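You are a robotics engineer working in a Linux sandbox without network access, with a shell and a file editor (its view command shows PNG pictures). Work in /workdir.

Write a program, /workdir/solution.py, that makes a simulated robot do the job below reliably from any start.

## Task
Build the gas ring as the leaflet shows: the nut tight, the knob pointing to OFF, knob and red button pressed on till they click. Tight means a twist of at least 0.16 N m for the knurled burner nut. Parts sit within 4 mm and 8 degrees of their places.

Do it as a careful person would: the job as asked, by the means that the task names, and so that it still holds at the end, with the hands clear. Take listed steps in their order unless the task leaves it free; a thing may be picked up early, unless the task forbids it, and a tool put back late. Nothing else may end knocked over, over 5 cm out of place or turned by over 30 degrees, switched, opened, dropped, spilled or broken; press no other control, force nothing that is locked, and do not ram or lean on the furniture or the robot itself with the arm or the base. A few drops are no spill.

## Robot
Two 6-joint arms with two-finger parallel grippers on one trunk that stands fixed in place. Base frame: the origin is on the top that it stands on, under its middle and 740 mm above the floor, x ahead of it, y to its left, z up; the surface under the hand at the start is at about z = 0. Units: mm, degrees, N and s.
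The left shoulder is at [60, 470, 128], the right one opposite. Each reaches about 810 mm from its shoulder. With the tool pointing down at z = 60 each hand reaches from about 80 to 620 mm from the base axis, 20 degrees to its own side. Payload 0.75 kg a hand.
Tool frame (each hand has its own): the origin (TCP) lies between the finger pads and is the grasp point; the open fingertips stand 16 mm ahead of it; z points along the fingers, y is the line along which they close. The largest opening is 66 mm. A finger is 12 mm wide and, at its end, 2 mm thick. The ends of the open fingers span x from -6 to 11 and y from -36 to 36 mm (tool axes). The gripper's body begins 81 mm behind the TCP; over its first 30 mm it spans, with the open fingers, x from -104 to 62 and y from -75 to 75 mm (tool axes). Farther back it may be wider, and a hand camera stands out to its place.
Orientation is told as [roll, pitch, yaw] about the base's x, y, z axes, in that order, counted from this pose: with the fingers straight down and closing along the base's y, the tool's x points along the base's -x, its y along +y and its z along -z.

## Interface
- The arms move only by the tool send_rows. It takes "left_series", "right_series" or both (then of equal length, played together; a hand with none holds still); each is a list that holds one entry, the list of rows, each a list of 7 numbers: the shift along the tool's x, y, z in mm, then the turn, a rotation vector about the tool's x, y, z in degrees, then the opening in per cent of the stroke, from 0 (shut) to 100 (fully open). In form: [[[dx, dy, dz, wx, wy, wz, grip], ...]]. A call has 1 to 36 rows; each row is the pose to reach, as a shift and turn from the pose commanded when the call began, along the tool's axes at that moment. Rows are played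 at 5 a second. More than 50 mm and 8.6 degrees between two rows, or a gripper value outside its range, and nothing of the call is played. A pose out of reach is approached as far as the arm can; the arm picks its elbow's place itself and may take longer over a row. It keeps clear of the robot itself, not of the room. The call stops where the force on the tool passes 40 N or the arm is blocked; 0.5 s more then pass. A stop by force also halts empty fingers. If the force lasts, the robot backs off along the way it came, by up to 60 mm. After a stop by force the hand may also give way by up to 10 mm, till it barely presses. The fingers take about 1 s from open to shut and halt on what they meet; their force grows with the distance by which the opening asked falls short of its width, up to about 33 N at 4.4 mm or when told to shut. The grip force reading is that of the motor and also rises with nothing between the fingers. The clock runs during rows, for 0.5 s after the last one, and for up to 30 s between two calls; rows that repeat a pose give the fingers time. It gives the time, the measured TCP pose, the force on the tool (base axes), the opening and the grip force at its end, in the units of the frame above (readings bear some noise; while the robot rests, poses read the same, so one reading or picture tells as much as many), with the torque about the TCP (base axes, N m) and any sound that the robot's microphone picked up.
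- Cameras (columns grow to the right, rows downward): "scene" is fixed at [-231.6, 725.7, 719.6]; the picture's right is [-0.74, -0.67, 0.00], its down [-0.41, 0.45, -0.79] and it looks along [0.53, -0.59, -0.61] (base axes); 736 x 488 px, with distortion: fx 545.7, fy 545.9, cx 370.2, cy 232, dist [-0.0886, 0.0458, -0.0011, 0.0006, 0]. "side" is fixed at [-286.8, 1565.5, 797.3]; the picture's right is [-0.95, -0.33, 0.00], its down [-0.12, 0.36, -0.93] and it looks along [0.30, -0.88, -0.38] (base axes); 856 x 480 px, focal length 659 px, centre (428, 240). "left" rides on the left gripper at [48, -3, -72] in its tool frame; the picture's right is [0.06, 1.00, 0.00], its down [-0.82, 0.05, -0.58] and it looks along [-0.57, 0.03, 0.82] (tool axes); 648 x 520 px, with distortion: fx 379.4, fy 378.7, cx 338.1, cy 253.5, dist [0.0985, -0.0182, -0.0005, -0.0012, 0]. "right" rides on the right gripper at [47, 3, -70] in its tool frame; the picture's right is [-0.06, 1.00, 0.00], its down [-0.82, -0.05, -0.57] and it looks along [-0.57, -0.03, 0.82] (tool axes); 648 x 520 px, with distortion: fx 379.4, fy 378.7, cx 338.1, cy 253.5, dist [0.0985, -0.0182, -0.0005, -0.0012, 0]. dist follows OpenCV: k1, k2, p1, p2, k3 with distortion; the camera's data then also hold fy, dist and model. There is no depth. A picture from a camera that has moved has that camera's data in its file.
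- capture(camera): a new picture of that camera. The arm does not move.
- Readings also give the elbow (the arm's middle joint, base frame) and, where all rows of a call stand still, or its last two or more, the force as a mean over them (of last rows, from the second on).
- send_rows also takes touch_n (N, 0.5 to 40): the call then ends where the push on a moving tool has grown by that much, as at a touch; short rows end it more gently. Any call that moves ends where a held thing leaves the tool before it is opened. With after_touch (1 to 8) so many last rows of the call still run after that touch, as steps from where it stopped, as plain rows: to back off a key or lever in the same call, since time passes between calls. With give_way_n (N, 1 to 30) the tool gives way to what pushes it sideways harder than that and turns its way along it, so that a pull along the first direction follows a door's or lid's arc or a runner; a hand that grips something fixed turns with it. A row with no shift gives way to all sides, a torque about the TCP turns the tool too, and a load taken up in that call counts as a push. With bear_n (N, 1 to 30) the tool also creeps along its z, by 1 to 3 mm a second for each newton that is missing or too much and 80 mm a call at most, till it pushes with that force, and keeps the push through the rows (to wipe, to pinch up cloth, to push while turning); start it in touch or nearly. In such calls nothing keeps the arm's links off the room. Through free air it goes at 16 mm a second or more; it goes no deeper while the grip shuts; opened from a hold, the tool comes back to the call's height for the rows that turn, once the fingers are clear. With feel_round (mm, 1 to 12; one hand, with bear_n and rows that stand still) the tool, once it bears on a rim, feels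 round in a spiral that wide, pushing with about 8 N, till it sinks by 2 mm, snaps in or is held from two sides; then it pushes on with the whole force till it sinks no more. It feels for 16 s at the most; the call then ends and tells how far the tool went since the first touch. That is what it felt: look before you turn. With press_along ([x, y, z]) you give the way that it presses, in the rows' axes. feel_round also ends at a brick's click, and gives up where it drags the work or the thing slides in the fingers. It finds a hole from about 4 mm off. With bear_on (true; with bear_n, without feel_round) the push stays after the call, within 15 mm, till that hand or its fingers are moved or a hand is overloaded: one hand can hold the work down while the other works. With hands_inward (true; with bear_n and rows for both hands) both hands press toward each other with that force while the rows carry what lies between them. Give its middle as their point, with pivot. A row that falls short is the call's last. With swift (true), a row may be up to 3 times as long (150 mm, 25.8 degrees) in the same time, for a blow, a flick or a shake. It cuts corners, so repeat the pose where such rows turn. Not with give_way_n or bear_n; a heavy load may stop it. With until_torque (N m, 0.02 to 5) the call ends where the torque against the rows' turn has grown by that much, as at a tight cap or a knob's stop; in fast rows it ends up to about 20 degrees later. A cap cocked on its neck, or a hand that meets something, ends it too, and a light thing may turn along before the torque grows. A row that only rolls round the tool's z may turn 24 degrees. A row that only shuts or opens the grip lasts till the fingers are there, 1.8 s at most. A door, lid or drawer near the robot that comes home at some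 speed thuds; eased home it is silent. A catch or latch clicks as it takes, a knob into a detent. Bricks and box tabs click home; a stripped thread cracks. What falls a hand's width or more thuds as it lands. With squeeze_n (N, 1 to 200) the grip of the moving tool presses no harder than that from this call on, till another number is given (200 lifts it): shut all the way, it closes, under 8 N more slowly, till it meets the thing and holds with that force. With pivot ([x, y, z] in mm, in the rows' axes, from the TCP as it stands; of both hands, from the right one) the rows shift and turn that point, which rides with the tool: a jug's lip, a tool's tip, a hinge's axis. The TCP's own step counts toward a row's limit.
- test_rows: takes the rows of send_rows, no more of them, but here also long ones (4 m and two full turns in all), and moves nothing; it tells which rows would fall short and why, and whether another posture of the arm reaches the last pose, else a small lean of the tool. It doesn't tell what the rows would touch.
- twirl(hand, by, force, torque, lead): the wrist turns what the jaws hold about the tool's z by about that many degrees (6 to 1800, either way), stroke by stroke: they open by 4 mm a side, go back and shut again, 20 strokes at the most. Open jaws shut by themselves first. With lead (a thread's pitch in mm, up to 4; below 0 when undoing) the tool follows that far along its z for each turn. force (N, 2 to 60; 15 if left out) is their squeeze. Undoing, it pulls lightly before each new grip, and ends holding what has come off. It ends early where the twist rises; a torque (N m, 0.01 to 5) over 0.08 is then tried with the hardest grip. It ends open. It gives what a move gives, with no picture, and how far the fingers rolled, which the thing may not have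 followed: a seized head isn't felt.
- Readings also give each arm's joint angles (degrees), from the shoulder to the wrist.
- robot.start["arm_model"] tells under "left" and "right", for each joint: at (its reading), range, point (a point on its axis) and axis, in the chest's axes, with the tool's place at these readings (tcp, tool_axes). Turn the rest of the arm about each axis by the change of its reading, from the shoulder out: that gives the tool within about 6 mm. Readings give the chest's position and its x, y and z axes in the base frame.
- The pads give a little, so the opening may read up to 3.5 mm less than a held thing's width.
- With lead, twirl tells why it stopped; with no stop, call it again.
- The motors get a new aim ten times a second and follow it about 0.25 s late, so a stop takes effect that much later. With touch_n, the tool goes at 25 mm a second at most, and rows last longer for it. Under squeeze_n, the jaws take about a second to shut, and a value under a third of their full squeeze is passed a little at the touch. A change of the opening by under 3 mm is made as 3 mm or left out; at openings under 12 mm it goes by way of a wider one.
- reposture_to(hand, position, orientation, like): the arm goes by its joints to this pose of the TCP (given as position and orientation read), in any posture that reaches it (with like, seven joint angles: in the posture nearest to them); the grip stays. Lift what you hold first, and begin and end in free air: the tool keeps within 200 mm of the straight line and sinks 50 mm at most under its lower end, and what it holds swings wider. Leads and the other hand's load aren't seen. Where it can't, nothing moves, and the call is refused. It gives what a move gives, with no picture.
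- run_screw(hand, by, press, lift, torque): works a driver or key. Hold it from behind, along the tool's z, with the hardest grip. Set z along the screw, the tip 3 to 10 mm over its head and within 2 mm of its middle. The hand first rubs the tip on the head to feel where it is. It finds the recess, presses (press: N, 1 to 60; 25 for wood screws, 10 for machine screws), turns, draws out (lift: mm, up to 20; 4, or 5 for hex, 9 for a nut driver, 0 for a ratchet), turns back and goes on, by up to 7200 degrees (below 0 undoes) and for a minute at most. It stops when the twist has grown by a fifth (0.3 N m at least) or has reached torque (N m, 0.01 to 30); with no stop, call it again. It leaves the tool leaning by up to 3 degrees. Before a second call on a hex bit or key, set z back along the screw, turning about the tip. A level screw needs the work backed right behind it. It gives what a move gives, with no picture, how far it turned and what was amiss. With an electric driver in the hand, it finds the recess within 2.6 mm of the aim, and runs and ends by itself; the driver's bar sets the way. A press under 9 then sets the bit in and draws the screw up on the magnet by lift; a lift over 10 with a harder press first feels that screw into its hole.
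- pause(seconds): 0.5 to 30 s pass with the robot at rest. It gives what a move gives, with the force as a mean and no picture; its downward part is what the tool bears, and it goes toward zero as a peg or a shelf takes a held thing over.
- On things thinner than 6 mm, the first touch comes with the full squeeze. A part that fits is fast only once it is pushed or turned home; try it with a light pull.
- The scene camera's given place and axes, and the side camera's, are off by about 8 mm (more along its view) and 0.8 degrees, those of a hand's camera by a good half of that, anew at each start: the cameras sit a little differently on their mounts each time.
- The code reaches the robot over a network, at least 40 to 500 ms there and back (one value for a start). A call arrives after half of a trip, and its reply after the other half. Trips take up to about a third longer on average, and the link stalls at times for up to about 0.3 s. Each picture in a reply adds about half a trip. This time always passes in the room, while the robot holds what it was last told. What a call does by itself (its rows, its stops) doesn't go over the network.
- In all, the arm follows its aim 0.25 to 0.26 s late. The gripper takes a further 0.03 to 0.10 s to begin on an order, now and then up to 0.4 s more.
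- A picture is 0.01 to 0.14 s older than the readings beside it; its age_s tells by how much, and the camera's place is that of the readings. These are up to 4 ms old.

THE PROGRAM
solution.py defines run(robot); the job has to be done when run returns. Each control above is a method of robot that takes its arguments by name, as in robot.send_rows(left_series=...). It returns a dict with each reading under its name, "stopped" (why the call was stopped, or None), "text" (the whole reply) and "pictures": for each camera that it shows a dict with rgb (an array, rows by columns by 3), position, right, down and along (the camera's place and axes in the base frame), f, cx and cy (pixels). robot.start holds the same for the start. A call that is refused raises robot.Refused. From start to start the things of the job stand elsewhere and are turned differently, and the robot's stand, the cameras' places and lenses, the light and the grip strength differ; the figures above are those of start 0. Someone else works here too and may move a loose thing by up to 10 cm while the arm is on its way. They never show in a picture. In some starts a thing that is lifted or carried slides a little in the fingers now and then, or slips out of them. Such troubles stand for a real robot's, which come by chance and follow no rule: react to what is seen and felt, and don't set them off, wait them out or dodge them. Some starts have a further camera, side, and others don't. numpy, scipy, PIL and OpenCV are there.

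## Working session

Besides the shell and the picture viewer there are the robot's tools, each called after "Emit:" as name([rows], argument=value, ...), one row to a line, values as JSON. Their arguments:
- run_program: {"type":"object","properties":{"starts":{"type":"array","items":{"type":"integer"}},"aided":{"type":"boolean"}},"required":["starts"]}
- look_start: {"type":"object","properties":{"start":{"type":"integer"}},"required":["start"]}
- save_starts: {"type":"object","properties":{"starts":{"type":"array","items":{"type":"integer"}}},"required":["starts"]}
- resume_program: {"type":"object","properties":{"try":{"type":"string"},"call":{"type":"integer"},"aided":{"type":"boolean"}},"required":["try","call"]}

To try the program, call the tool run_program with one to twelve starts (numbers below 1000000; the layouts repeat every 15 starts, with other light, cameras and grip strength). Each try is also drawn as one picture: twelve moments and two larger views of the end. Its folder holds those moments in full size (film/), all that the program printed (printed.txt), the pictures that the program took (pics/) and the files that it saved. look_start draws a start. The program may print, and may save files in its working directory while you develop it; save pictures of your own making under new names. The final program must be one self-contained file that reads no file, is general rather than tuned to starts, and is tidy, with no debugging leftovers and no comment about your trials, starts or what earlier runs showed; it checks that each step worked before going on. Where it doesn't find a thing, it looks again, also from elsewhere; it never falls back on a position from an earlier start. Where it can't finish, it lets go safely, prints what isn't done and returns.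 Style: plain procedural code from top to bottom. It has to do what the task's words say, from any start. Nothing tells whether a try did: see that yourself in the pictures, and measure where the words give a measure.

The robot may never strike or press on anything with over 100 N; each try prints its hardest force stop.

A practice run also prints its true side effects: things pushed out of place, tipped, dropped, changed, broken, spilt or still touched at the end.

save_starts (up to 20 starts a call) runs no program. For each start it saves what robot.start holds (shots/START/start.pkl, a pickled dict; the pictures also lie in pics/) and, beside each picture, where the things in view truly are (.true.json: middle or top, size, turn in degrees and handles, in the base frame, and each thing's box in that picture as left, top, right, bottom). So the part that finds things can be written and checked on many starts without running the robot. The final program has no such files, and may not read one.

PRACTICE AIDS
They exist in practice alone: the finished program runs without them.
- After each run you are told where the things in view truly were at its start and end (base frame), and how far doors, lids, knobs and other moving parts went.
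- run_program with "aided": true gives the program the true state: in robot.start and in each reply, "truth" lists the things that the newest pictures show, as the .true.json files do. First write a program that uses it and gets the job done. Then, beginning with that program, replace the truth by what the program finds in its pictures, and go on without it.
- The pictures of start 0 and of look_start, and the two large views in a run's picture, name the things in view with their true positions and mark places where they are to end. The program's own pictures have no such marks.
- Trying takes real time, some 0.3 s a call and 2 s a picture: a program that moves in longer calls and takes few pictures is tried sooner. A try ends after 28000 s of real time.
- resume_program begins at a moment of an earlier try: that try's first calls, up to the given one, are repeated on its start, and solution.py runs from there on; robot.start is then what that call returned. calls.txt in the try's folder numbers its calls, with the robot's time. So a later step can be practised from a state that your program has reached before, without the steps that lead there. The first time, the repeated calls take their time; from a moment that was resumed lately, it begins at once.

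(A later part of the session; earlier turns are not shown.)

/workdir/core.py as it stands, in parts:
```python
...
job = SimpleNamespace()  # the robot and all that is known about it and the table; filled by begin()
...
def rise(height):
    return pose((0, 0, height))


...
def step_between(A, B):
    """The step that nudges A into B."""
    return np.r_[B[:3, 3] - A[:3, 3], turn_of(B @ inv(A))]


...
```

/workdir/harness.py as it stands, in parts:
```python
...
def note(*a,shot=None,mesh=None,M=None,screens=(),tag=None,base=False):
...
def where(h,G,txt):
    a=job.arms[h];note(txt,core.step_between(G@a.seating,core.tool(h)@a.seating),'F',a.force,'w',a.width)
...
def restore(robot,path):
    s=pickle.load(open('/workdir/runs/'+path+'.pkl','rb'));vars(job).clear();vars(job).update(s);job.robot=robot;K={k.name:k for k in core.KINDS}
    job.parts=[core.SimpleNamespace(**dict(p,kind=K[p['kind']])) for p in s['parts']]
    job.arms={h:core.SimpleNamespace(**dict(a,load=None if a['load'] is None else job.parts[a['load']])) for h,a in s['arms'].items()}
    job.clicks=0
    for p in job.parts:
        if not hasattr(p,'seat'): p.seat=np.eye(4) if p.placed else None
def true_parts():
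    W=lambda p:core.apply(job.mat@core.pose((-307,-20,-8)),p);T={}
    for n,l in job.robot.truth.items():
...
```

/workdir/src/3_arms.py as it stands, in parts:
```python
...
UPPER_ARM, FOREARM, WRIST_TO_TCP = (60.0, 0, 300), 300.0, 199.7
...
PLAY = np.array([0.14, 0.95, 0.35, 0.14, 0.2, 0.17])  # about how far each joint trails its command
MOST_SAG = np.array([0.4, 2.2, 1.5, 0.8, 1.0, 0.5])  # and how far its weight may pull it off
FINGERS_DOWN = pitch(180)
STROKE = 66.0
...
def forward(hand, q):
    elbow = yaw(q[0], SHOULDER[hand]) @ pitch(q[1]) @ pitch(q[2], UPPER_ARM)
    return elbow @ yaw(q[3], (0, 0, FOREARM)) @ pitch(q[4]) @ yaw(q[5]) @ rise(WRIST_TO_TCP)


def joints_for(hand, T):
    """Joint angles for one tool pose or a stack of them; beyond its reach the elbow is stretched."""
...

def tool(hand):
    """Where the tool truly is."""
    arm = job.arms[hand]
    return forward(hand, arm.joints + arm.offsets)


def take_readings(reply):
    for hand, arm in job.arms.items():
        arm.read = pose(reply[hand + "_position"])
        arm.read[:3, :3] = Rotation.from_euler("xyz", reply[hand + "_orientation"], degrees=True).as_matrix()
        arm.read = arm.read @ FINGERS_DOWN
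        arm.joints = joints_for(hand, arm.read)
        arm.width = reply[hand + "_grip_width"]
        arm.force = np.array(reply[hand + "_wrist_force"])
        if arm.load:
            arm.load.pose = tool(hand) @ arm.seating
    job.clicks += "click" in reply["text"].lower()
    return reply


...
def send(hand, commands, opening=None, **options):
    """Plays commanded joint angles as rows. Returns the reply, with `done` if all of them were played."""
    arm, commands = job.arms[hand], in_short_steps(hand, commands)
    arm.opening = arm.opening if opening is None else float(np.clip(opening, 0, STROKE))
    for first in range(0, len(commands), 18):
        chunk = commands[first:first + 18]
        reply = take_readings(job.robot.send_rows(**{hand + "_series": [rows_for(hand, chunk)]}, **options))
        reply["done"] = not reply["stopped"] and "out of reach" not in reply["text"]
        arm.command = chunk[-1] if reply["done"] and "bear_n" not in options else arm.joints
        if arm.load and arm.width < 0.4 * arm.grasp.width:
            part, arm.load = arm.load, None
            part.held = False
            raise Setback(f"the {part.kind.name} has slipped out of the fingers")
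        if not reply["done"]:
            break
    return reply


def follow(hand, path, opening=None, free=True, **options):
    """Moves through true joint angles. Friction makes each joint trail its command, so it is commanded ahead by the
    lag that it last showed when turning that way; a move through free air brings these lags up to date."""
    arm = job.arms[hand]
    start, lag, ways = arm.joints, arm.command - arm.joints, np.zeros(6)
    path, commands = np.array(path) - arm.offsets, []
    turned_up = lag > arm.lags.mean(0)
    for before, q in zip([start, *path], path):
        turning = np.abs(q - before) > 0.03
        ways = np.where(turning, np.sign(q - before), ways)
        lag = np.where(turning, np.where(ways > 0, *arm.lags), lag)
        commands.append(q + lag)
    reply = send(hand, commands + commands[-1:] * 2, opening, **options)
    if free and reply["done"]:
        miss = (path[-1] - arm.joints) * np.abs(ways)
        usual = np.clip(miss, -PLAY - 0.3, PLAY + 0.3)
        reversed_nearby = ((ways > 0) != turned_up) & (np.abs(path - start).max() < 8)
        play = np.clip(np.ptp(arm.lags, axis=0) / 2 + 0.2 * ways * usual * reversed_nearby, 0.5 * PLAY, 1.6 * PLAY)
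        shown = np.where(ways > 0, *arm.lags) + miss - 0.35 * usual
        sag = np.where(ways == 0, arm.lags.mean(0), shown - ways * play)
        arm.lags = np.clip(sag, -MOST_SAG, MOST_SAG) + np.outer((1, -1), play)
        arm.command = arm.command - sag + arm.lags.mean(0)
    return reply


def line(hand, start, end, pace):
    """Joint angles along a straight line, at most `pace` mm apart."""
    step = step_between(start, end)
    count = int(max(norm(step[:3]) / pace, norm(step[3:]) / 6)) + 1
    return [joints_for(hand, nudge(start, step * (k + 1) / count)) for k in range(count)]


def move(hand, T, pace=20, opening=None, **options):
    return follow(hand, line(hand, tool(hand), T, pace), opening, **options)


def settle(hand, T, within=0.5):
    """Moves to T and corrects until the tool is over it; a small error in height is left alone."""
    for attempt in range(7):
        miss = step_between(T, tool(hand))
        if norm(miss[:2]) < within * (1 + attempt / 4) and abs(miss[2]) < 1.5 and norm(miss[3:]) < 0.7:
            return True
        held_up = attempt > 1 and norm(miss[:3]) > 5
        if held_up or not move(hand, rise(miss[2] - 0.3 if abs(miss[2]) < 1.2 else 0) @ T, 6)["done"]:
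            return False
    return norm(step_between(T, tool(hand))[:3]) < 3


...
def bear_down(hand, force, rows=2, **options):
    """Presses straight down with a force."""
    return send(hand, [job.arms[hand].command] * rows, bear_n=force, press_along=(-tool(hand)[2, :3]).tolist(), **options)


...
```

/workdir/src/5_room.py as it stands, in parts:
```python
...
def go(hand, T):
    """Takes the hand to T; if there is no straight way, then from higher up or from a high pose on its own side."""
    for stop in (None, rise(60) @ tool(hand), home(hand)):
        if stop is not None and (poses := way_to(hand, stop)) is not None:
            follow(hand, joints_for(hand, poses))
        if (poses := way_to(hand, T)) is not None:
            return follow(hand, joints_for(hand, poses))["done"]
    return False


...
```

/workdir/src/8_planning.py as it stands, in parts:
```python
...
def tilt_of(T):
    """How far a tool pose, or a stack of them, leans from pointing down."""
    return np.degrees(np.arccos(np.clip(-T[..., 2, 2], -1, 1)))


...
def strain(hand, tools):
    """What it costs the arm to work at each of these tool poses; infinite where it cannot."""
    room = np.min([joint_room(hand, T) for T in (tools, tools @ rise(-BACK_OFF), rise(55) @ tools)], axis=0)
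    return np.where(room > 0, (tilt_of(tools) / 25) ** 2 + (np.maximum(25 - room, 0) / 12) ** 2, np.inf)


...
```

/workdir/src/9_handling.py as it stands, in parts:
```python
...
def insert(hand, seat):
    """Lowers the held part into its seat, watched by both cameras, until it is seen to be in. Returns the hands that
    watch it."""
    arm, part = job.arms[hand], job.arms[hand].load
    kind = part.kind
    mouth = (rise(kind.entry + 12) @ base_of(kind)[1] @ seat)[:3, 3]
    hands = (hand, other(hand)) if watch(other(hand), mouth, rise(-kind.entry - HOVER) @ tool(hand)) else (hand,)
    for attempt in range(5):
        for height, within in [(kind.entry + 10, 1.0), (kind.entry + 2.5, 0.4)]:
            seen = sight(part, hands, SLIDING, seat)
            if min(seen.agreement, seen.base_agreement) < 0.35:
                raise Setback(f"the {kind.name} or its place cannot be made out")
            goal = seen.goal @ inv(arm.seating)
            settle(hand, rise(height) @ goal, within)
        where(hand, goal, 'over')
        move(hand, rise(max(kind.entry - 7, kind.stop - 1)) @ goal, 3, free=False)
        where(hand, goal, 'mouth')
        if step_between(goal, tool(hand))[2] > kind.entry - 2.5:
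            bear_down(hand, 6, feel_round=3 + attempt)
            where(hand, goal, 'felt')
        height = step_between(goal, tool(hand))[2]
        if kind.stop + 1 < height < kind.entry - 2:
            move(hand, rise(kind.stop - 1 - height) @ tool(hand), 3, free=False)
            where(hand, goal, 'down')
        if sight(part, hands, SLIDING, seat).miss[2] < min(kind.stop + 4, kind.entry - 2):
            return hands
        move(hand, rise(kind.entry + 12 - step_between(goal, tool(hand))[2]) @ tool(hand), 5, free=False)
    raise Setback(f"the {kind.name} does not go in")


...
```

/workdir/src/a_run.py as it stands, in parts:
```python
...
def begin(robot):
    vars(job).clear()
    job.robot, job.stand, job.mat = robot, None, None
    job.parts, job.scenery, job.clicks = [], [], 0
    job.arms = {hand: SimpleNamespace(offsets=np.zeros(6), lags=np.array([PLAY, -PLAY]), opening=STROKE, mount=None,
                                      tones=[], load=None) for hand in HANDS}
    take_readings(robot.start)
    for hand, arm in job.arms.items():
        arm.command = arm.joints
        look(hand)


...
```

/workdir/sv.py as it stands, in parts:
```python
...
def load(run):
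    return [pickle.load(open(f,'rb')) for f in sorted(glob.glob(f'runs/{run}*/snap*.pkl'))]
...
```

```bash
cd /workdir; python - <<'E'
s=open('src/3_arms.py').read()
a=s.index('def follow(');b=s.index('def line(')
s=s[:a]+'''def renew_command(hand):
    """After a stop the commanded pose is only roughly known; this sets it anew, which needs free air."""
    arm = job.arms[hand]
    T = forward(hand, arm.joints + arm.sag)
    orientation = Rotation.from_matrix((T @ FINGERS_DOWN)[:3, :3]).as_euler("xyz", degrees=True)
    try:
        reply = job.robot.reposture_to(hand=hand, position=T[:3, 3].tolist(), orientation=orientation.tolist(), like=arm.posture)
    except job.robot.Refused:
        return
    arm.command, arm.adrift = joints_for(hand, T), bool(reply["stopped"])
    note('renewed', hand, joints_for(hand, T) - arm.joints, reply['clock'])
    take_readings(reply)


def follow(hand, path, opening=None, free=True, **options):
    """Moves through true joint angles. Friction makes each joint trail its command and weight pulls it off, so it is
    commanded ahead by both; a move through free air brings them up to date."""
    arm = job.arms[hand]
    start, lag, ways = arm.joints, arm.command - arm.joints, np.zeros(6)
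    path, commands = np.array(path) - arm.offsets, []
    turned_up = lag > arm.sag
    for before, q in zip([start, *path], path):
        turning = np.abs(q - before) > 0.03
        ways = np.where(turning, np.sign(q - before), ways)
        lag = np.where(turning, arm.sag + ways * arm.play * loading(q), lag)
        commands.append(q + lag)
    reply = send(hand, commands + commands[-1:] * 2, opening, **options)
    if free and reply["done"]:
        miss = np.clip(path[-1] - arm.joints, -2, 2) * np.abs(ways)
        usual = np.clip(miss, -PLAY - 0.3, PLAY + 0.3)
        reversed_nearby = ((ways > 0) != turned_up) & (np.abs(path - start).max() < 8)
        play = np.clip(arm.play + 0.2 * ways * usual * reversed_nearby, 0.6 * PLAY, 1.4 * PLAY)
        sag = arm.sag + miss - 0.35 * usual + ways * (arm.play - play) * loading(path[-1])
        arm.sag, arm.play = np.clip(sag, -MOST_SAG, MOST_SAG), play
    return reply


'''+s[b:]
s=s.replace('''def tool(hand):''','''def loading(q):
    """How friction grows in the joints as the arm reaches out."""
    reach = 305 * np.sin(np.radians(q[1] + 11)) + FOREARM * np.sin(np.radians(q[1] + q[2]))
    return np.array([1, 0.2 + 0.0024 * reach, 1, 1, 1, 1])


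def tool(hand):''')
s=s.replace('MOST_SAG = np.array([0.4, 2.2, 1.5, 0.8, 1.0, 0.5])','MOST_SAG = np.array([0.8, 3.0, 2.5, 1.5, 2.0, 1.5])')
s=s.replace('''        arm.width = reply[hand + "_grip_width"]
''','''        arm.posture, arm.width = list(reply[hand + "_joint angles"]), reply[hand + "_grip_width"]
''')
s=s.replace('''        arm.command = chunk[-1] if reply["done"] and "bear_n" not in options else arm.joints
''','''        arm.command = chunk[-1]
        if not reply["done"] or "bear_n" in options:
            arm.command, arm.adrift = arm.joints, True
''')
s=s.replace("held_up = attempt > 1 and norm(miss[:3]) > 5","held_up = attempt > 2 and norm(miss[:3]) > 7")
open('src/3_arms.py','w').write(s)
s=open('src/5_room.py').read()
s=s.replace('''    for stop in (None, rise(60)''','''    if job.arms[hand].adrift:
        renew_command(hand)
    for stop in (None, rise(60)''')
open('src/5_room.py','w').write(s)
s=open('src/a_run.py').read()
s=s.replace('''lags=np.array([PLAY, -PLAY]), opening=STROKE, mount=None,
                                      tones=[], load=None)''','''sag=np.zeros(6), play=PLAY, adrift=False, opening=STROKE,
                                      mount=None, tones=[], load=None)''')
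open('src/a_run.py','w').write(s)
s=open('src/8_planning.py').read()
s=s.replace('''    return np.where(room > 0, (tilt_of(tools) / 25) ** 2 + (np.maximum(25 - room, 0) / 12) ** 2, np.inf)''','''    stretch = np.maximum(60 - joints_for(hand, tools)[..., 2], 0)
    return np.where(room > 0, (tilt_of(tools) / 25) ** 2 + (np.maximum(25 - room, 0) / 12) ** 2 + (stretch / 7) ** 2, np.inf)''')
open('src/8_planning.py','w').write(s)
s=open('src/9_handling.py').read()
s=s.replace('''            move(hand, rise(kind.stop - 1 - height) @ tool(hand), 3, free=False)
            where(hand, goal, 'down')
''','''            move(hand, rise(kind.stop - 1 - height) @ tool(hand), 3, free=False)
            where(hand, goal, 'down')
        if kind.stop + 3 < step_between(goal, tool(hand))[2] < kind.entry - 2:
            bear_down(hand, 6, 8)
            where(hand, goal, 'borne')
''')
open('src/9_handling.py','w').write(s)
s=open('harness.py').read()
s=s.replace('''    job.clicks=0
''','''    job.clicks=0
    for a in job.arms.values():
        if not hasattr(a,'sag'): a.sag=a.lags.mean(0);a.play=core.PLAY;a.adrift=True
    core.take_readings(robot.pause(seconds=0.5))
''')
open('harness.py','w').write(s)
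E
python - <<'E'
import pickle
R=pickle.load(open('/workdir/runs/024_start2/rec.pkl','rb'));print(R['log'][5][3])
E
python build.py
```

```text
{'stopped': None, 'text': "clock: 849.0\nleft_position: [283.9, 474.0, 246.8]\nleft_orientation: [-4.2, -0.1, -12.2]\nleft_wrist_force: [3.8, -0.4, 0.7]\nleft_torque: [-0.02, -0.05, -0.02]\nleft_grip_width: 66.0\nleft_grasp_force: 0.1\nleft_joint angles: [-4.6, -24.8, 0.0, 110.9, 4.0, 95.1, -16.6]\nleft_elbow: [-12.0, 464.0, 425.0]\nright_position: [368.0, -172.4, 119.6]\nright_orientation: [-28.1, 5.8, 95.7]\nright_wrist_force: [1.2, -0.1, 1.8]\nright_torque: [-0.06, 0.05, -0.09]\nright_grip_width: 66.0\nright_grasp_force: 0.1\nright_joint angles: [55.2, 7.6, 0.0, 106.4, -30.6, 54.9, -26.5]\nright_elbow: [116.0, -389.0, 417.1]\nright joints allow a turn about the tool's z of: [200.0, -140.0]\nchest position: [0.0, 0.0, 128.1]\nchest axes: [[1.0, 0.0, 0.0], [0.0, 1.0, 0.0], [0.0, 0.0, 1.0]]", 'clock': 849.0, 'left_position': [283.9, 474.0, 246.8], 'left_orientation': [-4.2, -0.1, -12.2], 'left_wrist_force': [3.8, -0.4, 0.7], 'left_torque': [-0.02, -0.05, -0.02], 'left_grip_width': 66.0, 'left_grasp_force': 0.1, 'left_joint angles': [-4.6, -24.8, 0.0, 110.9, 4.0, 95.1, -16.6], 'left_elbow': [-12.0, 464.0, 425.0], 'right_position': [368.0, -172.4, 119.6], 'right_orientation': [-28.1, 5.8, 95.7], 'right_wrist_force': [1.2, -0.1, 1.8], 'right_torque': [-0.06, 0.05, -0.09], 'right_grip_width': 66.0, 'right_grasp_force': 0.1, 'right_joint angles': [55.2, 7.6, 0.0, 106.4, -30.6, 54.9, -26.5], 'right_elbow': [116.0, -389.0, 417.1], "right joints allow a turn about the tool's z of": [200.0, -140.0], 'chest position': [0.0, 0.0, 128.1], 'chest axes': [[1.0, 0.0, 0.0], [0.0, 1.0, 0.0], [0.0, 0.0, 1.0]], 'truth': [{'name': 'gas ring stand',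 'centre': [301.0, 20.0, 48.0], 'size': [216.0, 271.0, 80.0], 'yaw': -90.0, 'tilt': 0, 'foot_top_z': [8.0, 88.0]}, {'name': 'steel drip ring', 'centre': [329.0, 22.0, 70.0], 'size': [211.0, 206.0, 26.0], 'yaw': 19.0, 'tilt': 0, 'foot_top_z': [57.0, 83.0]}, {'name': 'burner cross', 'centre': [329.0, 20.0, 54.0], 'size': [103.0, 103.0, 20.0], 'yaw': -3.0, 'tilt': 0, 'foot_top_z': [44.0, 64.0]}, {'name': 'burner head', 'centre': [366.0, 18.0, 69.0], 'size': [31.0, 30.0, 34.0], 'yaw': 56.0, 'tilt': 0, 'foot_top_z': [52.0, 86.0]}, {'name': 'burner head', 'centre': [331.0, 58.0, 69.0], 'size': [31.0, 30.0, 34.0], 'yaw': 63.0, 'tilt': 0, 'foot_top_z': [52.0, 86.0]}, {'name': 'burner head', 'centre': [291.0, 22.0, 69.0], 'size': [31.0, 30.0, 34.0], 'yaw': 149.0, 'tilt': 0, 'foot_top_z': [52.0, 86.0]}, {'name': 'burner head', 'centre': [327.0, -18.0, 69.0], 'size': [31.0, 30.0, 34.0], 'yaw': -35.0, 'tilt': 0, 'foot_top_z': [52.0, 86.0]}, {'name': 'pan support', 'centre': [388.0, -160.0, 28.0], 'size': [86.0, 9.0, 44.0], 'yaw': 0.0, 'tilt': 4, 'foot_top_z': [3.0, 53.0]}, {'name': 'pan support', 'centre': [388.0, -218.0, 28.0], 'size': [86.0, 9.0, 44.0], 'yaw': 0.0, 'tilt': 4, 'foot_top_z': [3.0, 53.0]}, {'name': 'pan support', 'centre': [388.0, -276.0, 28.0], 'size': [86.0, 9.0, 44.0], 'yaw': 0.0, 'tilt': 4, 'foot_top_z': [3.0, 53.0]}, {'name': 'pan support', 'centre': [388.0, -334.0, 28.0], 'size': [86.0, 9.0, 44.0], 'yaw': 0.0, 'tilt': 4, 'foot_top_z': [3.0, 53.0]}, {'name': 'knurled burner nut', 'centre': [329.0, 20.0, 72.0], 'size': [29.0, 29.0, 16.0], 'yaw': 138.0, 'tilt': 0, 'foot_top_z': [64.0, 80.0]}, {'name': 'gas knob', 'centre': [81.0, 304.0, 13.0], 'size': [31.0, 31.0, 26.0], 'yaw': -20.0, 'tilt': 0, 'foot_top_z': [0.0, 26.0]}, {'name': 'igniter button', 'centre': [189.0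, 282.0, 18.0], 'size': [19.0, 19.0, 19.0], 'yaw': -90.0, 'tilt': 0, 'foot_top_z': [8.0, 27.0]}, {'name': 'green parts board', 'centre': [307.0, 20.0, 14.0], 'size': [800.0, 300.0, 28.0], 'yaw': -90.0, 'tilt': 0, 'foot_top_z': [0.0, 28.0]}, {'name': 'gas ring leaflet', 'centre': [577.0, 26.0, 133.0], 'size': [420.0, 193.0, 265.0], 'yaw': -91.0, 'tilt': 0, 'foot_top_z': [0.0, 265.0]}]}
```

```bash
cd /workdir; ls; ls src runs; wc -l src/*.py; cat solution.py | tail -60
```

```text
__pycache__
ba.py
build.py
cal.py
core.py
dev.py
dv.py
eng.py
harness.py
kin.py
lag.py
mdl.py
mont.py
off.py
old
pf.py
pics
plt.py
runs
shots
solution.py
src
start0
sv.py
t1.py
t10.py
t11.py
t12.py
t13.py
t14.py
t15.py
t16.py
t17.py
t2.py
t3.py
t4.py
t5.py
t6.py
t7.py
t8.py
t9.py
v
vm.py
runs:
002_start2
003_start9
004_start9
005_start9
006_start7
008_start2
009_start0
009_start1
009_start10
009_start13
009_start14
009_start18
009_start29
009_start42
009_start5
009_start6
009_start7
009_start8
010_start2
011_start2
012_start2
013_start2
014_start2
015_start2
016_start2
017_start2
018_start2
019_start2
020_start2
021_start2
022_start2
023_start2
024_start2

src:
1_geometry.py
2_shapes.py
3_arms.py
4_vision.py
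5_room.py
6_survey.py
7_parts.py
8_planning.py
9_handling.py
a_run.py
   90 src/1_geometry.py
  149 src/2_shapes.py
  212 src/3_arms.py
  248 src/4_vision.py
  116 src/5_room.py
  146 src/6_survey.py
  163 src/7_parts.py
  130 src/8_planning.py
  265 src/9_handling.py
   54 src/a_run.py
 1573 total
import sys,os; sys.path.insert(0,'/workdir')
from harness import *
from core import *
def main(robot):
    restore(robot,'022_start2/ck_heads')
    for s in PAN_SUPPORT.seats: install(PAN_SUPPORT,s)
    checkpoint('supports')
    install(GAS_KNOB,GAS_KNOB.seats[0]);checkpoint('knob')
    install(RED_BUTTON,RED_BUTTON.seats[0])
run=wrap(main,True)
```

Emit:
resume_program(try="022_start2", call=496, aided=true)

```text
start 2: the program ran to its end; ended at 1230 s after 262 calls; force stops 0; side effects: ring knob is still touched; picture: runs/025_start2/film.png
truly, at the start (base frame, mm): gas ring stand middle [302.0, 20.0, 48.0], turned -90.0 degrees; steel drip ring middle [342.0, 285.0, 21.0], turned -90.0 degrees; burner cross middle [177.0, -168.0, 18.0], turned 68.0 degrees; burner head middle [191.0, -400.0, 17.0], turned -58.0 degrees; burner head middle [262.0, -275.0, 25.0], turned -90.0 degrees; burner head middle [147.0, -286.0, 17.0], turned -8.0 degrees; burner head middle [446.0, -403.0, 17.0], turned -122.0 degrees; pan support middle [388.0, -160.0, 28.0], turned 0.0 degrees; pan support middle [388.0, -218.0, 29.0], turned 0.0 degrees; pan support middle [388.0, -276.0, 29.0], turned 0.0 degrees; pan support middle [388.0, -334.0, 29.0], turned 0.0 degrees; knurled burner nut middle [172.0, 189.0, 16.0], turned 87.0 degrees; gas knob middle [81.0, 304.0, 13.0], turned -20.0 degrees; igniter button middle [189.0, 282.0, 18.0], turned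 -90.0 degrees; green parts board middle [307.0, 20.0, 14.0], turned -90.0 degrees; gas ring leaflet middle [577.0, 26.0, 133.0], turned -91.0 degrees
truly, at the end (base frame, mm): gas ring stand middle [302.0, 20.0, 48.0], turned -90.0 degrees; steel drip ring middle [329.0, 22.0, 70.0], turned 19.0 degrees; burner cross middle [329.0, 20.0, 54.0], turned -3.0 degrees; burner head middle [366.0, 19.0, 69.0], turned 56.0 degrees; burner head middle [331.0, 58.0, 69.0], turned 63.0 degrees; burner head middle [291.0, 23.0, 69.0], turned 149.0 degrees; burner head middle [327.0, -18.0, 69.0], turned -35.0 degrees; pan support middle [393.0, 83.0, 86.0], turned 45.0 degrees; pan support middle [266.0, 84.0, 86.0], turned 135.0 degrees; pan support middle [266.0, -43.0, 86.0], turned -135.0 degrees; pan support middle [393.0, -42.0, 86.0], turned -45.0 degrees; knurled burner nut middle [329.0, 20.0, 72.0], turned 138.0 degrees; gas knob middle [187.0, 20.0, 58.0], turned -87.0 degrees; igniter button middle [189.0, 282.0, 18.0], turned -90.0 degrees; green parts board middle [307.0, 20.0, 14.0], turned -90.0 degrees; gas ring leaflet middle [577.0, 26.0, 133.0], turned -91.0 degrees
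Traceback (most recent call last):
  File "/workdir/harness.py", line 39, in run
    try: fn(Proxy(robot))
         ~~^^^^^^^^^^^^^^
  File "solution.py", line 8, in main
    install(GAS_KNOB,GAS_KNOB.seats[0]);checkpoint('knob')
    ~~~~~~~^^^^^^^^^^^^^^^^^^^^^^^^^^^^
  File "/workdir/core.py", line 1586, in install
    raise Setback(f"the {kind.name} has not clicked")
core.Setback: the knob has not clicked
cpu 21 calls 262 shots 70
```

```bash
cd /workdir; cut -c1-200 runs/025_start2/log.txt | tail -120
```

```text
[14]#3 before grip [ 0.26 0.24 0.57 -0.1 -0.76 -0.01] 0.98 0.21
[17] grip 8.20 [ 0.06 -0.4 0.01 -0.28 0.2 -0.13]
[23] renewed left [-0.4 0.98 -0.24 0.47 0.11 -0.5 ] 868.00
[27] sight [4, 5] [ 0.6 0.28 -0.97 -0.47 -0.31 0.49] [ 0.02 0.38 -0.58] [ 0.17 0.98 -0.33 0.04 0. 0.05] [0.97 0.86 0.88 0.61] [187 152 8 166] miss [-2.9 -0.3 41. -0.4 0.8 0.1]
      truth 390 84 130 yaw 45.0 tilt 1 | mine [389.9  84.6 129.7] 45.2 0.9
[30] sight [6, 7] [ 0.17 0.11 -0.3 -0.37 -0.24 0.19] [ 0.06 0.25 -0.65] [ 0.33 -0.64 -0.44 0.08 0.02 -0.11] [0.99 0.87 0.93 0.64] [187 141 14 163] miss [-1.4 0.2 30.6 0. 0.2 0.1]
      truth 392 84 119 yaw 45.0 tilt 1 | mine [391.6  84.4 118.8] 45.2 0.2
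[33] over [ 1.7 0.3 31.5 0.4 -0.4 0.1] F [ 4.8 9.5 -0.6] w 8.20
[34] mouth [ 1.8 1.1 20.5 0.4 -0.5 -0.1] F [-0.9 0.7 11.3] w 8.20
   [35 send_rows] the right tool went since the first touch: [-1.6, -0.7, -20.0] | stopped in row 2 (right hand): it sank and bears again, or is held from two sides
[35] felt [ 0.09 0.88 0.41 0.85 -0.45 0.1 ] F [-2.9 -4.3 -0.5] w 8.20
[37] sight [8, 9] [-0.1 -0.1 -0. 0.1 1. -0.2] [-0.17 0.58 -0.34] [-0.25 0.14 -0.09 0.1 0.06 -0.05] [0.98 0.86 0.38 0.69] [186 91 79 137] miss [ 0.11 0.18 0.16 -0.02 0.13 0.21]
      truth 393 84 89 yaw 45.0 tilt 1 | mine [392.8  84.7  88.7] 45.2 0.2
[43] sight [10, 11] [ 2.4 -0. 0.5 -0.5 -3.3 1.6] [-0.31 0.41 0.05] [ 0.01 -0.97 0.36 0.14 0.04 0.03] [0.93 0.92 0.62 0.6 ] [108 175 34 159] miss [-0. 0.9 -0.4 3.3 -1.2 -0.6]
      truth 393 83 86 yaw 45.0 tilt 4 | mine [391.8  83.6  86.7] 44.3 3.6
[46] renewed right [-0.07 -0.73 -0.7 0.38 0.39 -0.42] 899.10
[52]#12 inspect support [ 426.2 -219.2 9.2] 4.06 0.93 0.39
[52]#13 inspect support [ 426.2 -219.2 9.2] 4.06 0.93 0.39
[52] plan direct right 8.80 43.65
[57]#14 before grip [-0.1 -0.06 0.2 -0.01 0.17 -0.06] 0.96 0.64
[60]#15 before grip [ 0.26 0.39 -0.78 0.01 0.22 0.06] 0.96 0.71
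[63] grip 8.20 [-0.37 -0.31 -0.63 -0.3 0.13 0.12]
[74] sight [16, 17] [ 0.6 -0.1 -1.1 0.4 1.4 0.4] [ 0.58 0.2 -0.21] [ 0.03 0.25 0.27 0.01 -0.1 0.05] [0.95 0.94 0.41 0.78] [248 196 27 344] miss [-1.6 -2.4 46.8 -0.1 1.7 0.1]
      truth 265 82 134 yaw 135.0 tilt 1 | mine [264.2  81.8 135. ] 135.1 1.6
[79] sight [18, 19] [ 0.01 -0.04 -0.03 0.19 0.11 0.19] [ 0.4 0.29 -0.11] [-0.39 0.03 0.58 0.01 -0.1 0.03] [0.96 0.94 0.42 0.74] [247 177 19 297] miss [-0.6 -0.8 30.1 -0.5 0.4 -0.1]
      truth 265 84 119 yaw 135.0 tilt 0 | mine [264.3  83.5 119.3] 135.0 0.5
[82] over [-0.2 0.6 23.4 0. -0. -0.1] F [ 4.8 9. -0.7] w 8.20
[83] mouth [-0.7 1.2 18.6 0.4 0.6 -0.1] F [ 4.1 0.1 11.7] w 8.20
[84] down [-1. 2.4 18.4 1.4 1.1 -0.1] F [ 2.8 -6.5 17.5] w 8.40
[85] borne [-1.2 2.2 18.4 1.2 0.9 -0.1] F [ -2.7 -10.1 7.2] w 8.20
[87] sight [20, 21] [ 0. 0.1 -0.1 0.3 -2.7 0. ] [ 0.57 -0.07 -0.17] [ 0.02 -0.12 0.27 0.03 -0.09 0.02] [0.96 0.99 0.38 0.76] [246 134 24 273] miss [-0.3 1.2 18.8 -0.9 -0.9 0. ]
      truth 265 86 108 yaw 135.0 tilt 1 | mine [264.4  85.6 108.4] 135.1 1.3
[90] sight [22, 23] [ 0.09 -0.08 -0.36 0.2 0.18 0.2 ] [ 0.42 0.19 -0.19] [ 0.03 0.04 0.26 0.07 -0.12 0.01] [0.96 1. 0.48 0.78] [249 167 23 303] miss [-3.2 3.2 33. -0.9 -0.8 0.5]
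      truth 263 88 122 yaw 136.0 tilt 1 | mine [261.7  87.8 122.6] 135.6 1.2
[96] sight [24, 25] [-0.09 -0.06 0.12 0.12 -0.01 0.15] [ 0.26 0.26 -0.17] [-0.39 0.07 0.45 0.05 -0.1 0.04] [0.96 0.95 0.32 0.78] [246 166 19 301] miss [ 0.4 -0.7 30.5 -0.2 0.2 -0.2]
      truth 266 84 119 yaw 135.0 tilt 1 | mine [265.2  83.6 119.5] 134.9 0.1
[103] over [ 0.8 0. 24.6 0.3 0. 0.1] F [ 2.6 4.6 -2.4] w 8.20
[104] mouth [-0.8 0.5 18.5 0.4 0.3 -0.2] F [ 4.4 -0.5 11.2] w 8.20
[105] down [-0.9 2. 18. 1.8 0.9 -0.7] F [ 3.8 -5.9 16.7] w 8.40
[106] borne [-1.2 1.5 18. 1.3 0.5 -0.6] F [-1.2 -7.8 6.4] w 8.20
[108] sight [26, 27] [ 0.1 0.1 -0.3 0.1 -2.1 -0.3] [ 0.38 0. -0.29] [-0.14 -0.15 0.11 0.06 -0.07 0.01] [0.96 0.98 0.41 0.78] [247 127 17 276] miss [-0.1 0.8 18.6 -0.1 -1.1 -0.4]
      truth 265 85 107 yaw 135.0 tilt 2 | mine [264.1  84.8 107.8] 134.7 1.2
[111] sight [28, 29] [ 0.07 -0.11 -0.23 0.13 0.03 0.2 ] [ 0.41 0.19 -0.33] [ 0.01 0.09 0.21 0.05 -0.09 -0.04] [0.95 0.99 0.44 0.79] [245 160 18 307] miss [-4.5 0.5 33.1 -0.3 -1. 0.2]
      truth 261 86 122 yaw 135.0 tilt 2 | mine [260.1  85.  122.4] 135.3 1.2
[114] sight [30, 31] [-0.02 -0.01 0.01 0.04 -0.01 0.12] [ 0.24 0.28 -0.18] [-0.05 -0.02 0.33 0.04 -0.1 0.1 ] [0.95 0.95 0.4 0.79] [244 158 20 302] miss [ 0.7 -0.5 31.7 -0.1 -0. 0.1]
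      truth 267 85 120 yaw 135.0 tilt 1 | mine [265.6  83.9 120.7] 135.3 0.2
[118] over [-0.4 0.4 23. -0. -0. 0.1] F [ 2.6 5.8 -3. ] w 8.20
[119] mouth [-0.3 -0.7 15.9 0. 0.4 -0.2] F [-1. -0.4 1.1] w 8.20
[120] down [-0.11 -0.74 0.24 0.25 0.56 -0.13] F [0.8 1.3 1.5] w 8.20
[122] sight [32, 33] [-0.16 0.05 0.41 -0.41 -0.8 -0.23] [ 0.22 -0.25 -0.27] [-0.33 -0.24 0.1 0.09 -0.07 -0.15] [0.93 0.95 0.83 0.79] [245 55 23 291] miss [ 0.54 -0.52 0.04 -0.04 -0.36 -0.13]
      truth 266 84 88 yaw 135.0 tilt 1 | mine [265.   83.6  88.9] 134.9 0.4
[128] sight [34, 35] [-2. 0.2 1. 0.9 4. 0.8] [ 0.59 -0.13 0.07] [ 0.48 -0.71 0.22 0.01 -0.02 0.06] [0.83 0.97 0.63 0.68] [337 197 219 360] miss [-0.7 0.4 0.2 2. 3.3 0. ]
      truth 266 84 86 yaw 135.0 tilt 4 | mine [265.7  83.3  86.8] 135.1 3.8
[132] renewed right [-0.4 -2.1 -0.1 0.3 0.1 0.4] 1018.10
[139]#36 inspect support [ 425.4 -279.4 9.7] 3.66 0.88 0.32
[139]#37 inspect support [ 425.4 -279.4 9.7] 3.66 0.88 0.32
[139] plan direct right 0.17 3.66
[144]#38 before grip [2.2 0.3 1.5 0.1 0.2 0. ] 0.92 0.39
[147]#39 before grip [ 0.08 0.06 -0.76 0.17 0.26 0.09] 0.90 0.39
[151] grip 8.20 [-0.36 -0.05 -0.17 0.38 -0.22 -0.04]
[161] sight [40, 41] [-3.2 0.1 0.1 0.7 2.3 0.2] [-0.07 0.05 -0.67] [-0.94 0.44 0.3 0.03 -0.14 -0.12] [0.95 0.82 0.8 0.71] [340 180 289 184] miss [ 2.1 -0.6 49.8 -2.4 1.5 0.2]
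      truth 268 -43 137 yaw -135.0 tilt 2 | mine [267.3 -43.  137.2] -134.8 2.8
[165] sight [42, 43] [ 0.4 0.2 -0.1 -1.3 -0.3 0.1] [-0.49 0.51 -0.25] [-0.2 -0.12 0.43 0.07 -0.21 0.06] [0.89 0.77 0.85 0.74] [341 183 257 185] miss [-0.2 0.3 31.9 1. 0.8 -0. ]
      truth 266 -44 120 yaw -135.0 tilt 1 | mine [264.7 -43.6 121.1] -134.9 1.2
[167] over [-0.1 0.4 24.1 -0. -0.1 0. ] F [ 2.6 5.1 -0.1] w 8.20
[168] mouth [-0.8 0. 15. 0. -0.3 -0. ] F [-0.1 1.9 1.1] w 8.20
[169] down [-0.46 0.26 0.32 0.04 -0.29 -0.09] F [0.6 1.7 7.3] w 8.20
[171] sight [44, 45] [ 0.62 0.04 0.37 -0.11 -0.32 0.1 ] [-0.45 0.45 0.15] [-0.22 -0.06 1. 0.02 -0.26 -0.1 ] [0.93 0.91 0.67 0.75] [275 148 254 159] miss [-0.82 0.03 -0.65 0.4 -0.38 -0.08]
      truth 265 -44 89 yaw -135.0 tilt 2 | mine [263.6 -43.7  89.4] -135.1 0.8
[177] sight [46, 47] [-1.5 -0.9 2.7 0. 4.7 0. ] [-0.29 0.47 0.05] [-0.08 0.05 0.95 0.21 -0.28 0.13] [0.95 0.86 0.77 0.64] [310 176 439 184] miss [-0.4 -0.7 -0.4 -3.1 2.9 -0.4]
      truth 266 -43 86 yaw -135.0 tilt 4 | mine [265.5 -43.2  86.8] -135.2 4.0
[186]#48 inspect support [ 424.6 -336.8 9.5] 3.44 0.80 0.30
[186]#49 inspect support [ 424.6 -336.8 9.5] 3.44 0.80 0.30
[186] plan direct right 3.09 6.61
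[189]#50 before grip [-0.4 0. 1.1 -0.1 -0.2 0.1] 0.91 0.24
[192]#51 before grip [ 0.07 0.19 0.38 0.01 -0.23 0.14] 0.94 0.24
[195] grip 8.20 [ 0.3 0.45 -0.68 -0.02 -0.03 -0.02]
[204] sight [52, 53] [-0.9 0. 1.3 -0.2 -0.7 0.2] [-1.2 0. -0.4] [ 0.2 -1.4 -0.1 -0. 0. -0.1] [0.96 0.88 1. 0.8 ] [135 228 61 132] miss [ 1.2 -1.6 44.4 -0.8 0. -0.1]
      truth 395 -45 132 yaw -45.0 tilt 1 | mine [394.  -45.6 132.6] -45.1 0.8
[208] sight [54, 55] [-0.09 0.01 0.21 -0.17 0.18 -0.01] [-1.4 0. -0.4] [-0.14 -0.1 -0.19 -0.04 0.06 -0.04] [0.96 0.88 0.92 0.81] [136 224 77 128] miss [-0. 1.1 30.1 0.2 -0.1 0.1]
      truth 393 -43 118 yaw -45.0 tilt 0 | mine [392.4 -43.5 118.6] -45.0 0.2
[209] over [-0.3 0.1 23.8 0.1 0.1 0.1] F [8.2 8.7 0.2] w 8.20
[210] mouth [ 0.5 0.8 19.2 0.5 -0.2 0.1] F [ 0.7 2.7 -0.5] w 8.20
   [211 send_rows] the right tool went since the first touch: [-1.0, 1.4, -0.4]
[211] felt [-0.2 2.8 -0.3 0.7 -1.1 0.2] F [ 1.5 -2.4 12.8] w 8.20
[213] sight [56, 57] [-0.14 0.09 -0.21 -0.13 -0.28 0.22] [-0.89 0.3 0.18] [-0.3 0.14 -0.36 -0.05 0.11 -0.22] [0.94 0.94 0.88 0.81] [139 161 88 100] miss [ 0.5 2.6 0.1 0.6 -1.4 0.2]
      truth 393 -42 88 yaw -45.0 tilt 1 | mine [392.2 -42.   88. ] -45.1 1.4
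[219] sight [58, 59] [-0.1 0.5 0.7 -1.6 -3. 0. ] [-1.2 0.1 0.3] [ 0.49 0.18 0.16 -0.05 0.12 0.13] [0.8 0.94 0.65 0.76] [162 189 136 126] miss [ 1.5 2.3 0.6 -0.3 -4.7 -0.4]
      truth 393 -42 86 yaw -45.0 tilt 4 | mine [392.5 -41.6  87.3] -45.6 4.6
checkpoint supports call 219
[220] renewed right [-0.2 -0.5 -2.5 0.1 1.8 0.4] 1165.80
[230]#60 inspect knob [ 89.5 305.6 3.5] 0.67 0.70 0.42
[230]#61 inspect knob [ 89.5 305.6 3.5] 0.67 0.70 0.42
[231] plan direct left 0.16 4.95
[234]#62 before grip [ 0.5 -0.8 -2.3 -0.2 0.5 0.4] 0.86 0.76
[237]#63 before grip [-0.5 -0.1 -1.2 0. -0.4 1.9] 0.59 0.69
[240] grip 10.90 [ 0.9 1.4 0.2 -0.1 -0.1 -0.1]
[249] sight [64, 65] [ 0.4 0.7 -0. 0.9 -0.4 3.9] [0.85 0.75 0.64] [-1.2 0.4 -0.6 0.3 -0.4 0.3] [0.53 0.71 0.68 0.58] [386 152 211 311] miss [-0.8 -0.6 30.4 2. 1.3 -4.4]
      truth 186 19 87 yaw -90.0 tilt 1 | mine [185.1  19.2  88. ] -4.2 2.4
[254] sight [66, 67] [-0.37 -0.02 0.44 0.29 0.76 0.12] [ 0.13 0. -0.17] [ 0.65 -0.18 0.09 0.08 -0.31 -0.28] [0.55 0.8 0.58 0.62] [390 134 190 304] miss [-1.7 -0. 17.3 0.4 -0.7 0.3]
      truth 185 20 76 yaw -86.0 tilt 1 | mine [184.7  20.1  75.6] 0.2 1.1
[256] over [ 0.4 0. 11.5 -0. -0. 0.1] F [ 1. -6.4 -0.4] w 10.90
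[257] mouth [ 0.5 0.3 9. 0.1 -0. 0.1] F [-1.9 2.7 14.9] w 10.90
   [258 send_rows] the left tool went since the first touch: [-0.5, 0.1, -7.7] | stopped in row 2 (left hand): it sank and bears again, or is held from two sides
[258] felt [ 0.1 0.1 1.3 -0.6 -0. -0.1] F [-0.6 3. 2.6] w 10.90
[260] sight [68, 69] [-0.04 0.1 -0.17 0.7 0.17 0.49] [0.56 0.72 0.37] [-1.2 0.1 -1. 0.2 -0.1 0.2] [0.59 0.81 0.65 0.49] [382 129 176 250] miss [ 1.1 0.1 2.6 0. -0.3 -0.8]
      truth 187 21 59 yaw -86.0 tilt 1 | mine [186.6  20.5  59.9] -0.7 0.5
   [261 send_rows] heard: snap
[261] pressed 20 0 [-1.5 9.2 22.1]
[262] pressed 30 0 [-2.9 13. 32.8]
Traceback (most recent call last):
  File "/workdir/harness.py", line 39, in run
    try: fn(Proxy(robot))
         ~~^^^^^^^^^^^^^^
  File "solution.py", line 8, in main
    install(GAS_KNOB,GAS_KNOB.seats[0]);checkpoint('knob')
    ~~~~~~~^^^^^^^^^^^^^^^^^^^^^^^^^^^^
  File "/workdir/core.py", line 1586, in install
    raise Setback(f"the {kind.name} has not clicked")
core.Setback: the knob has not clicked
```

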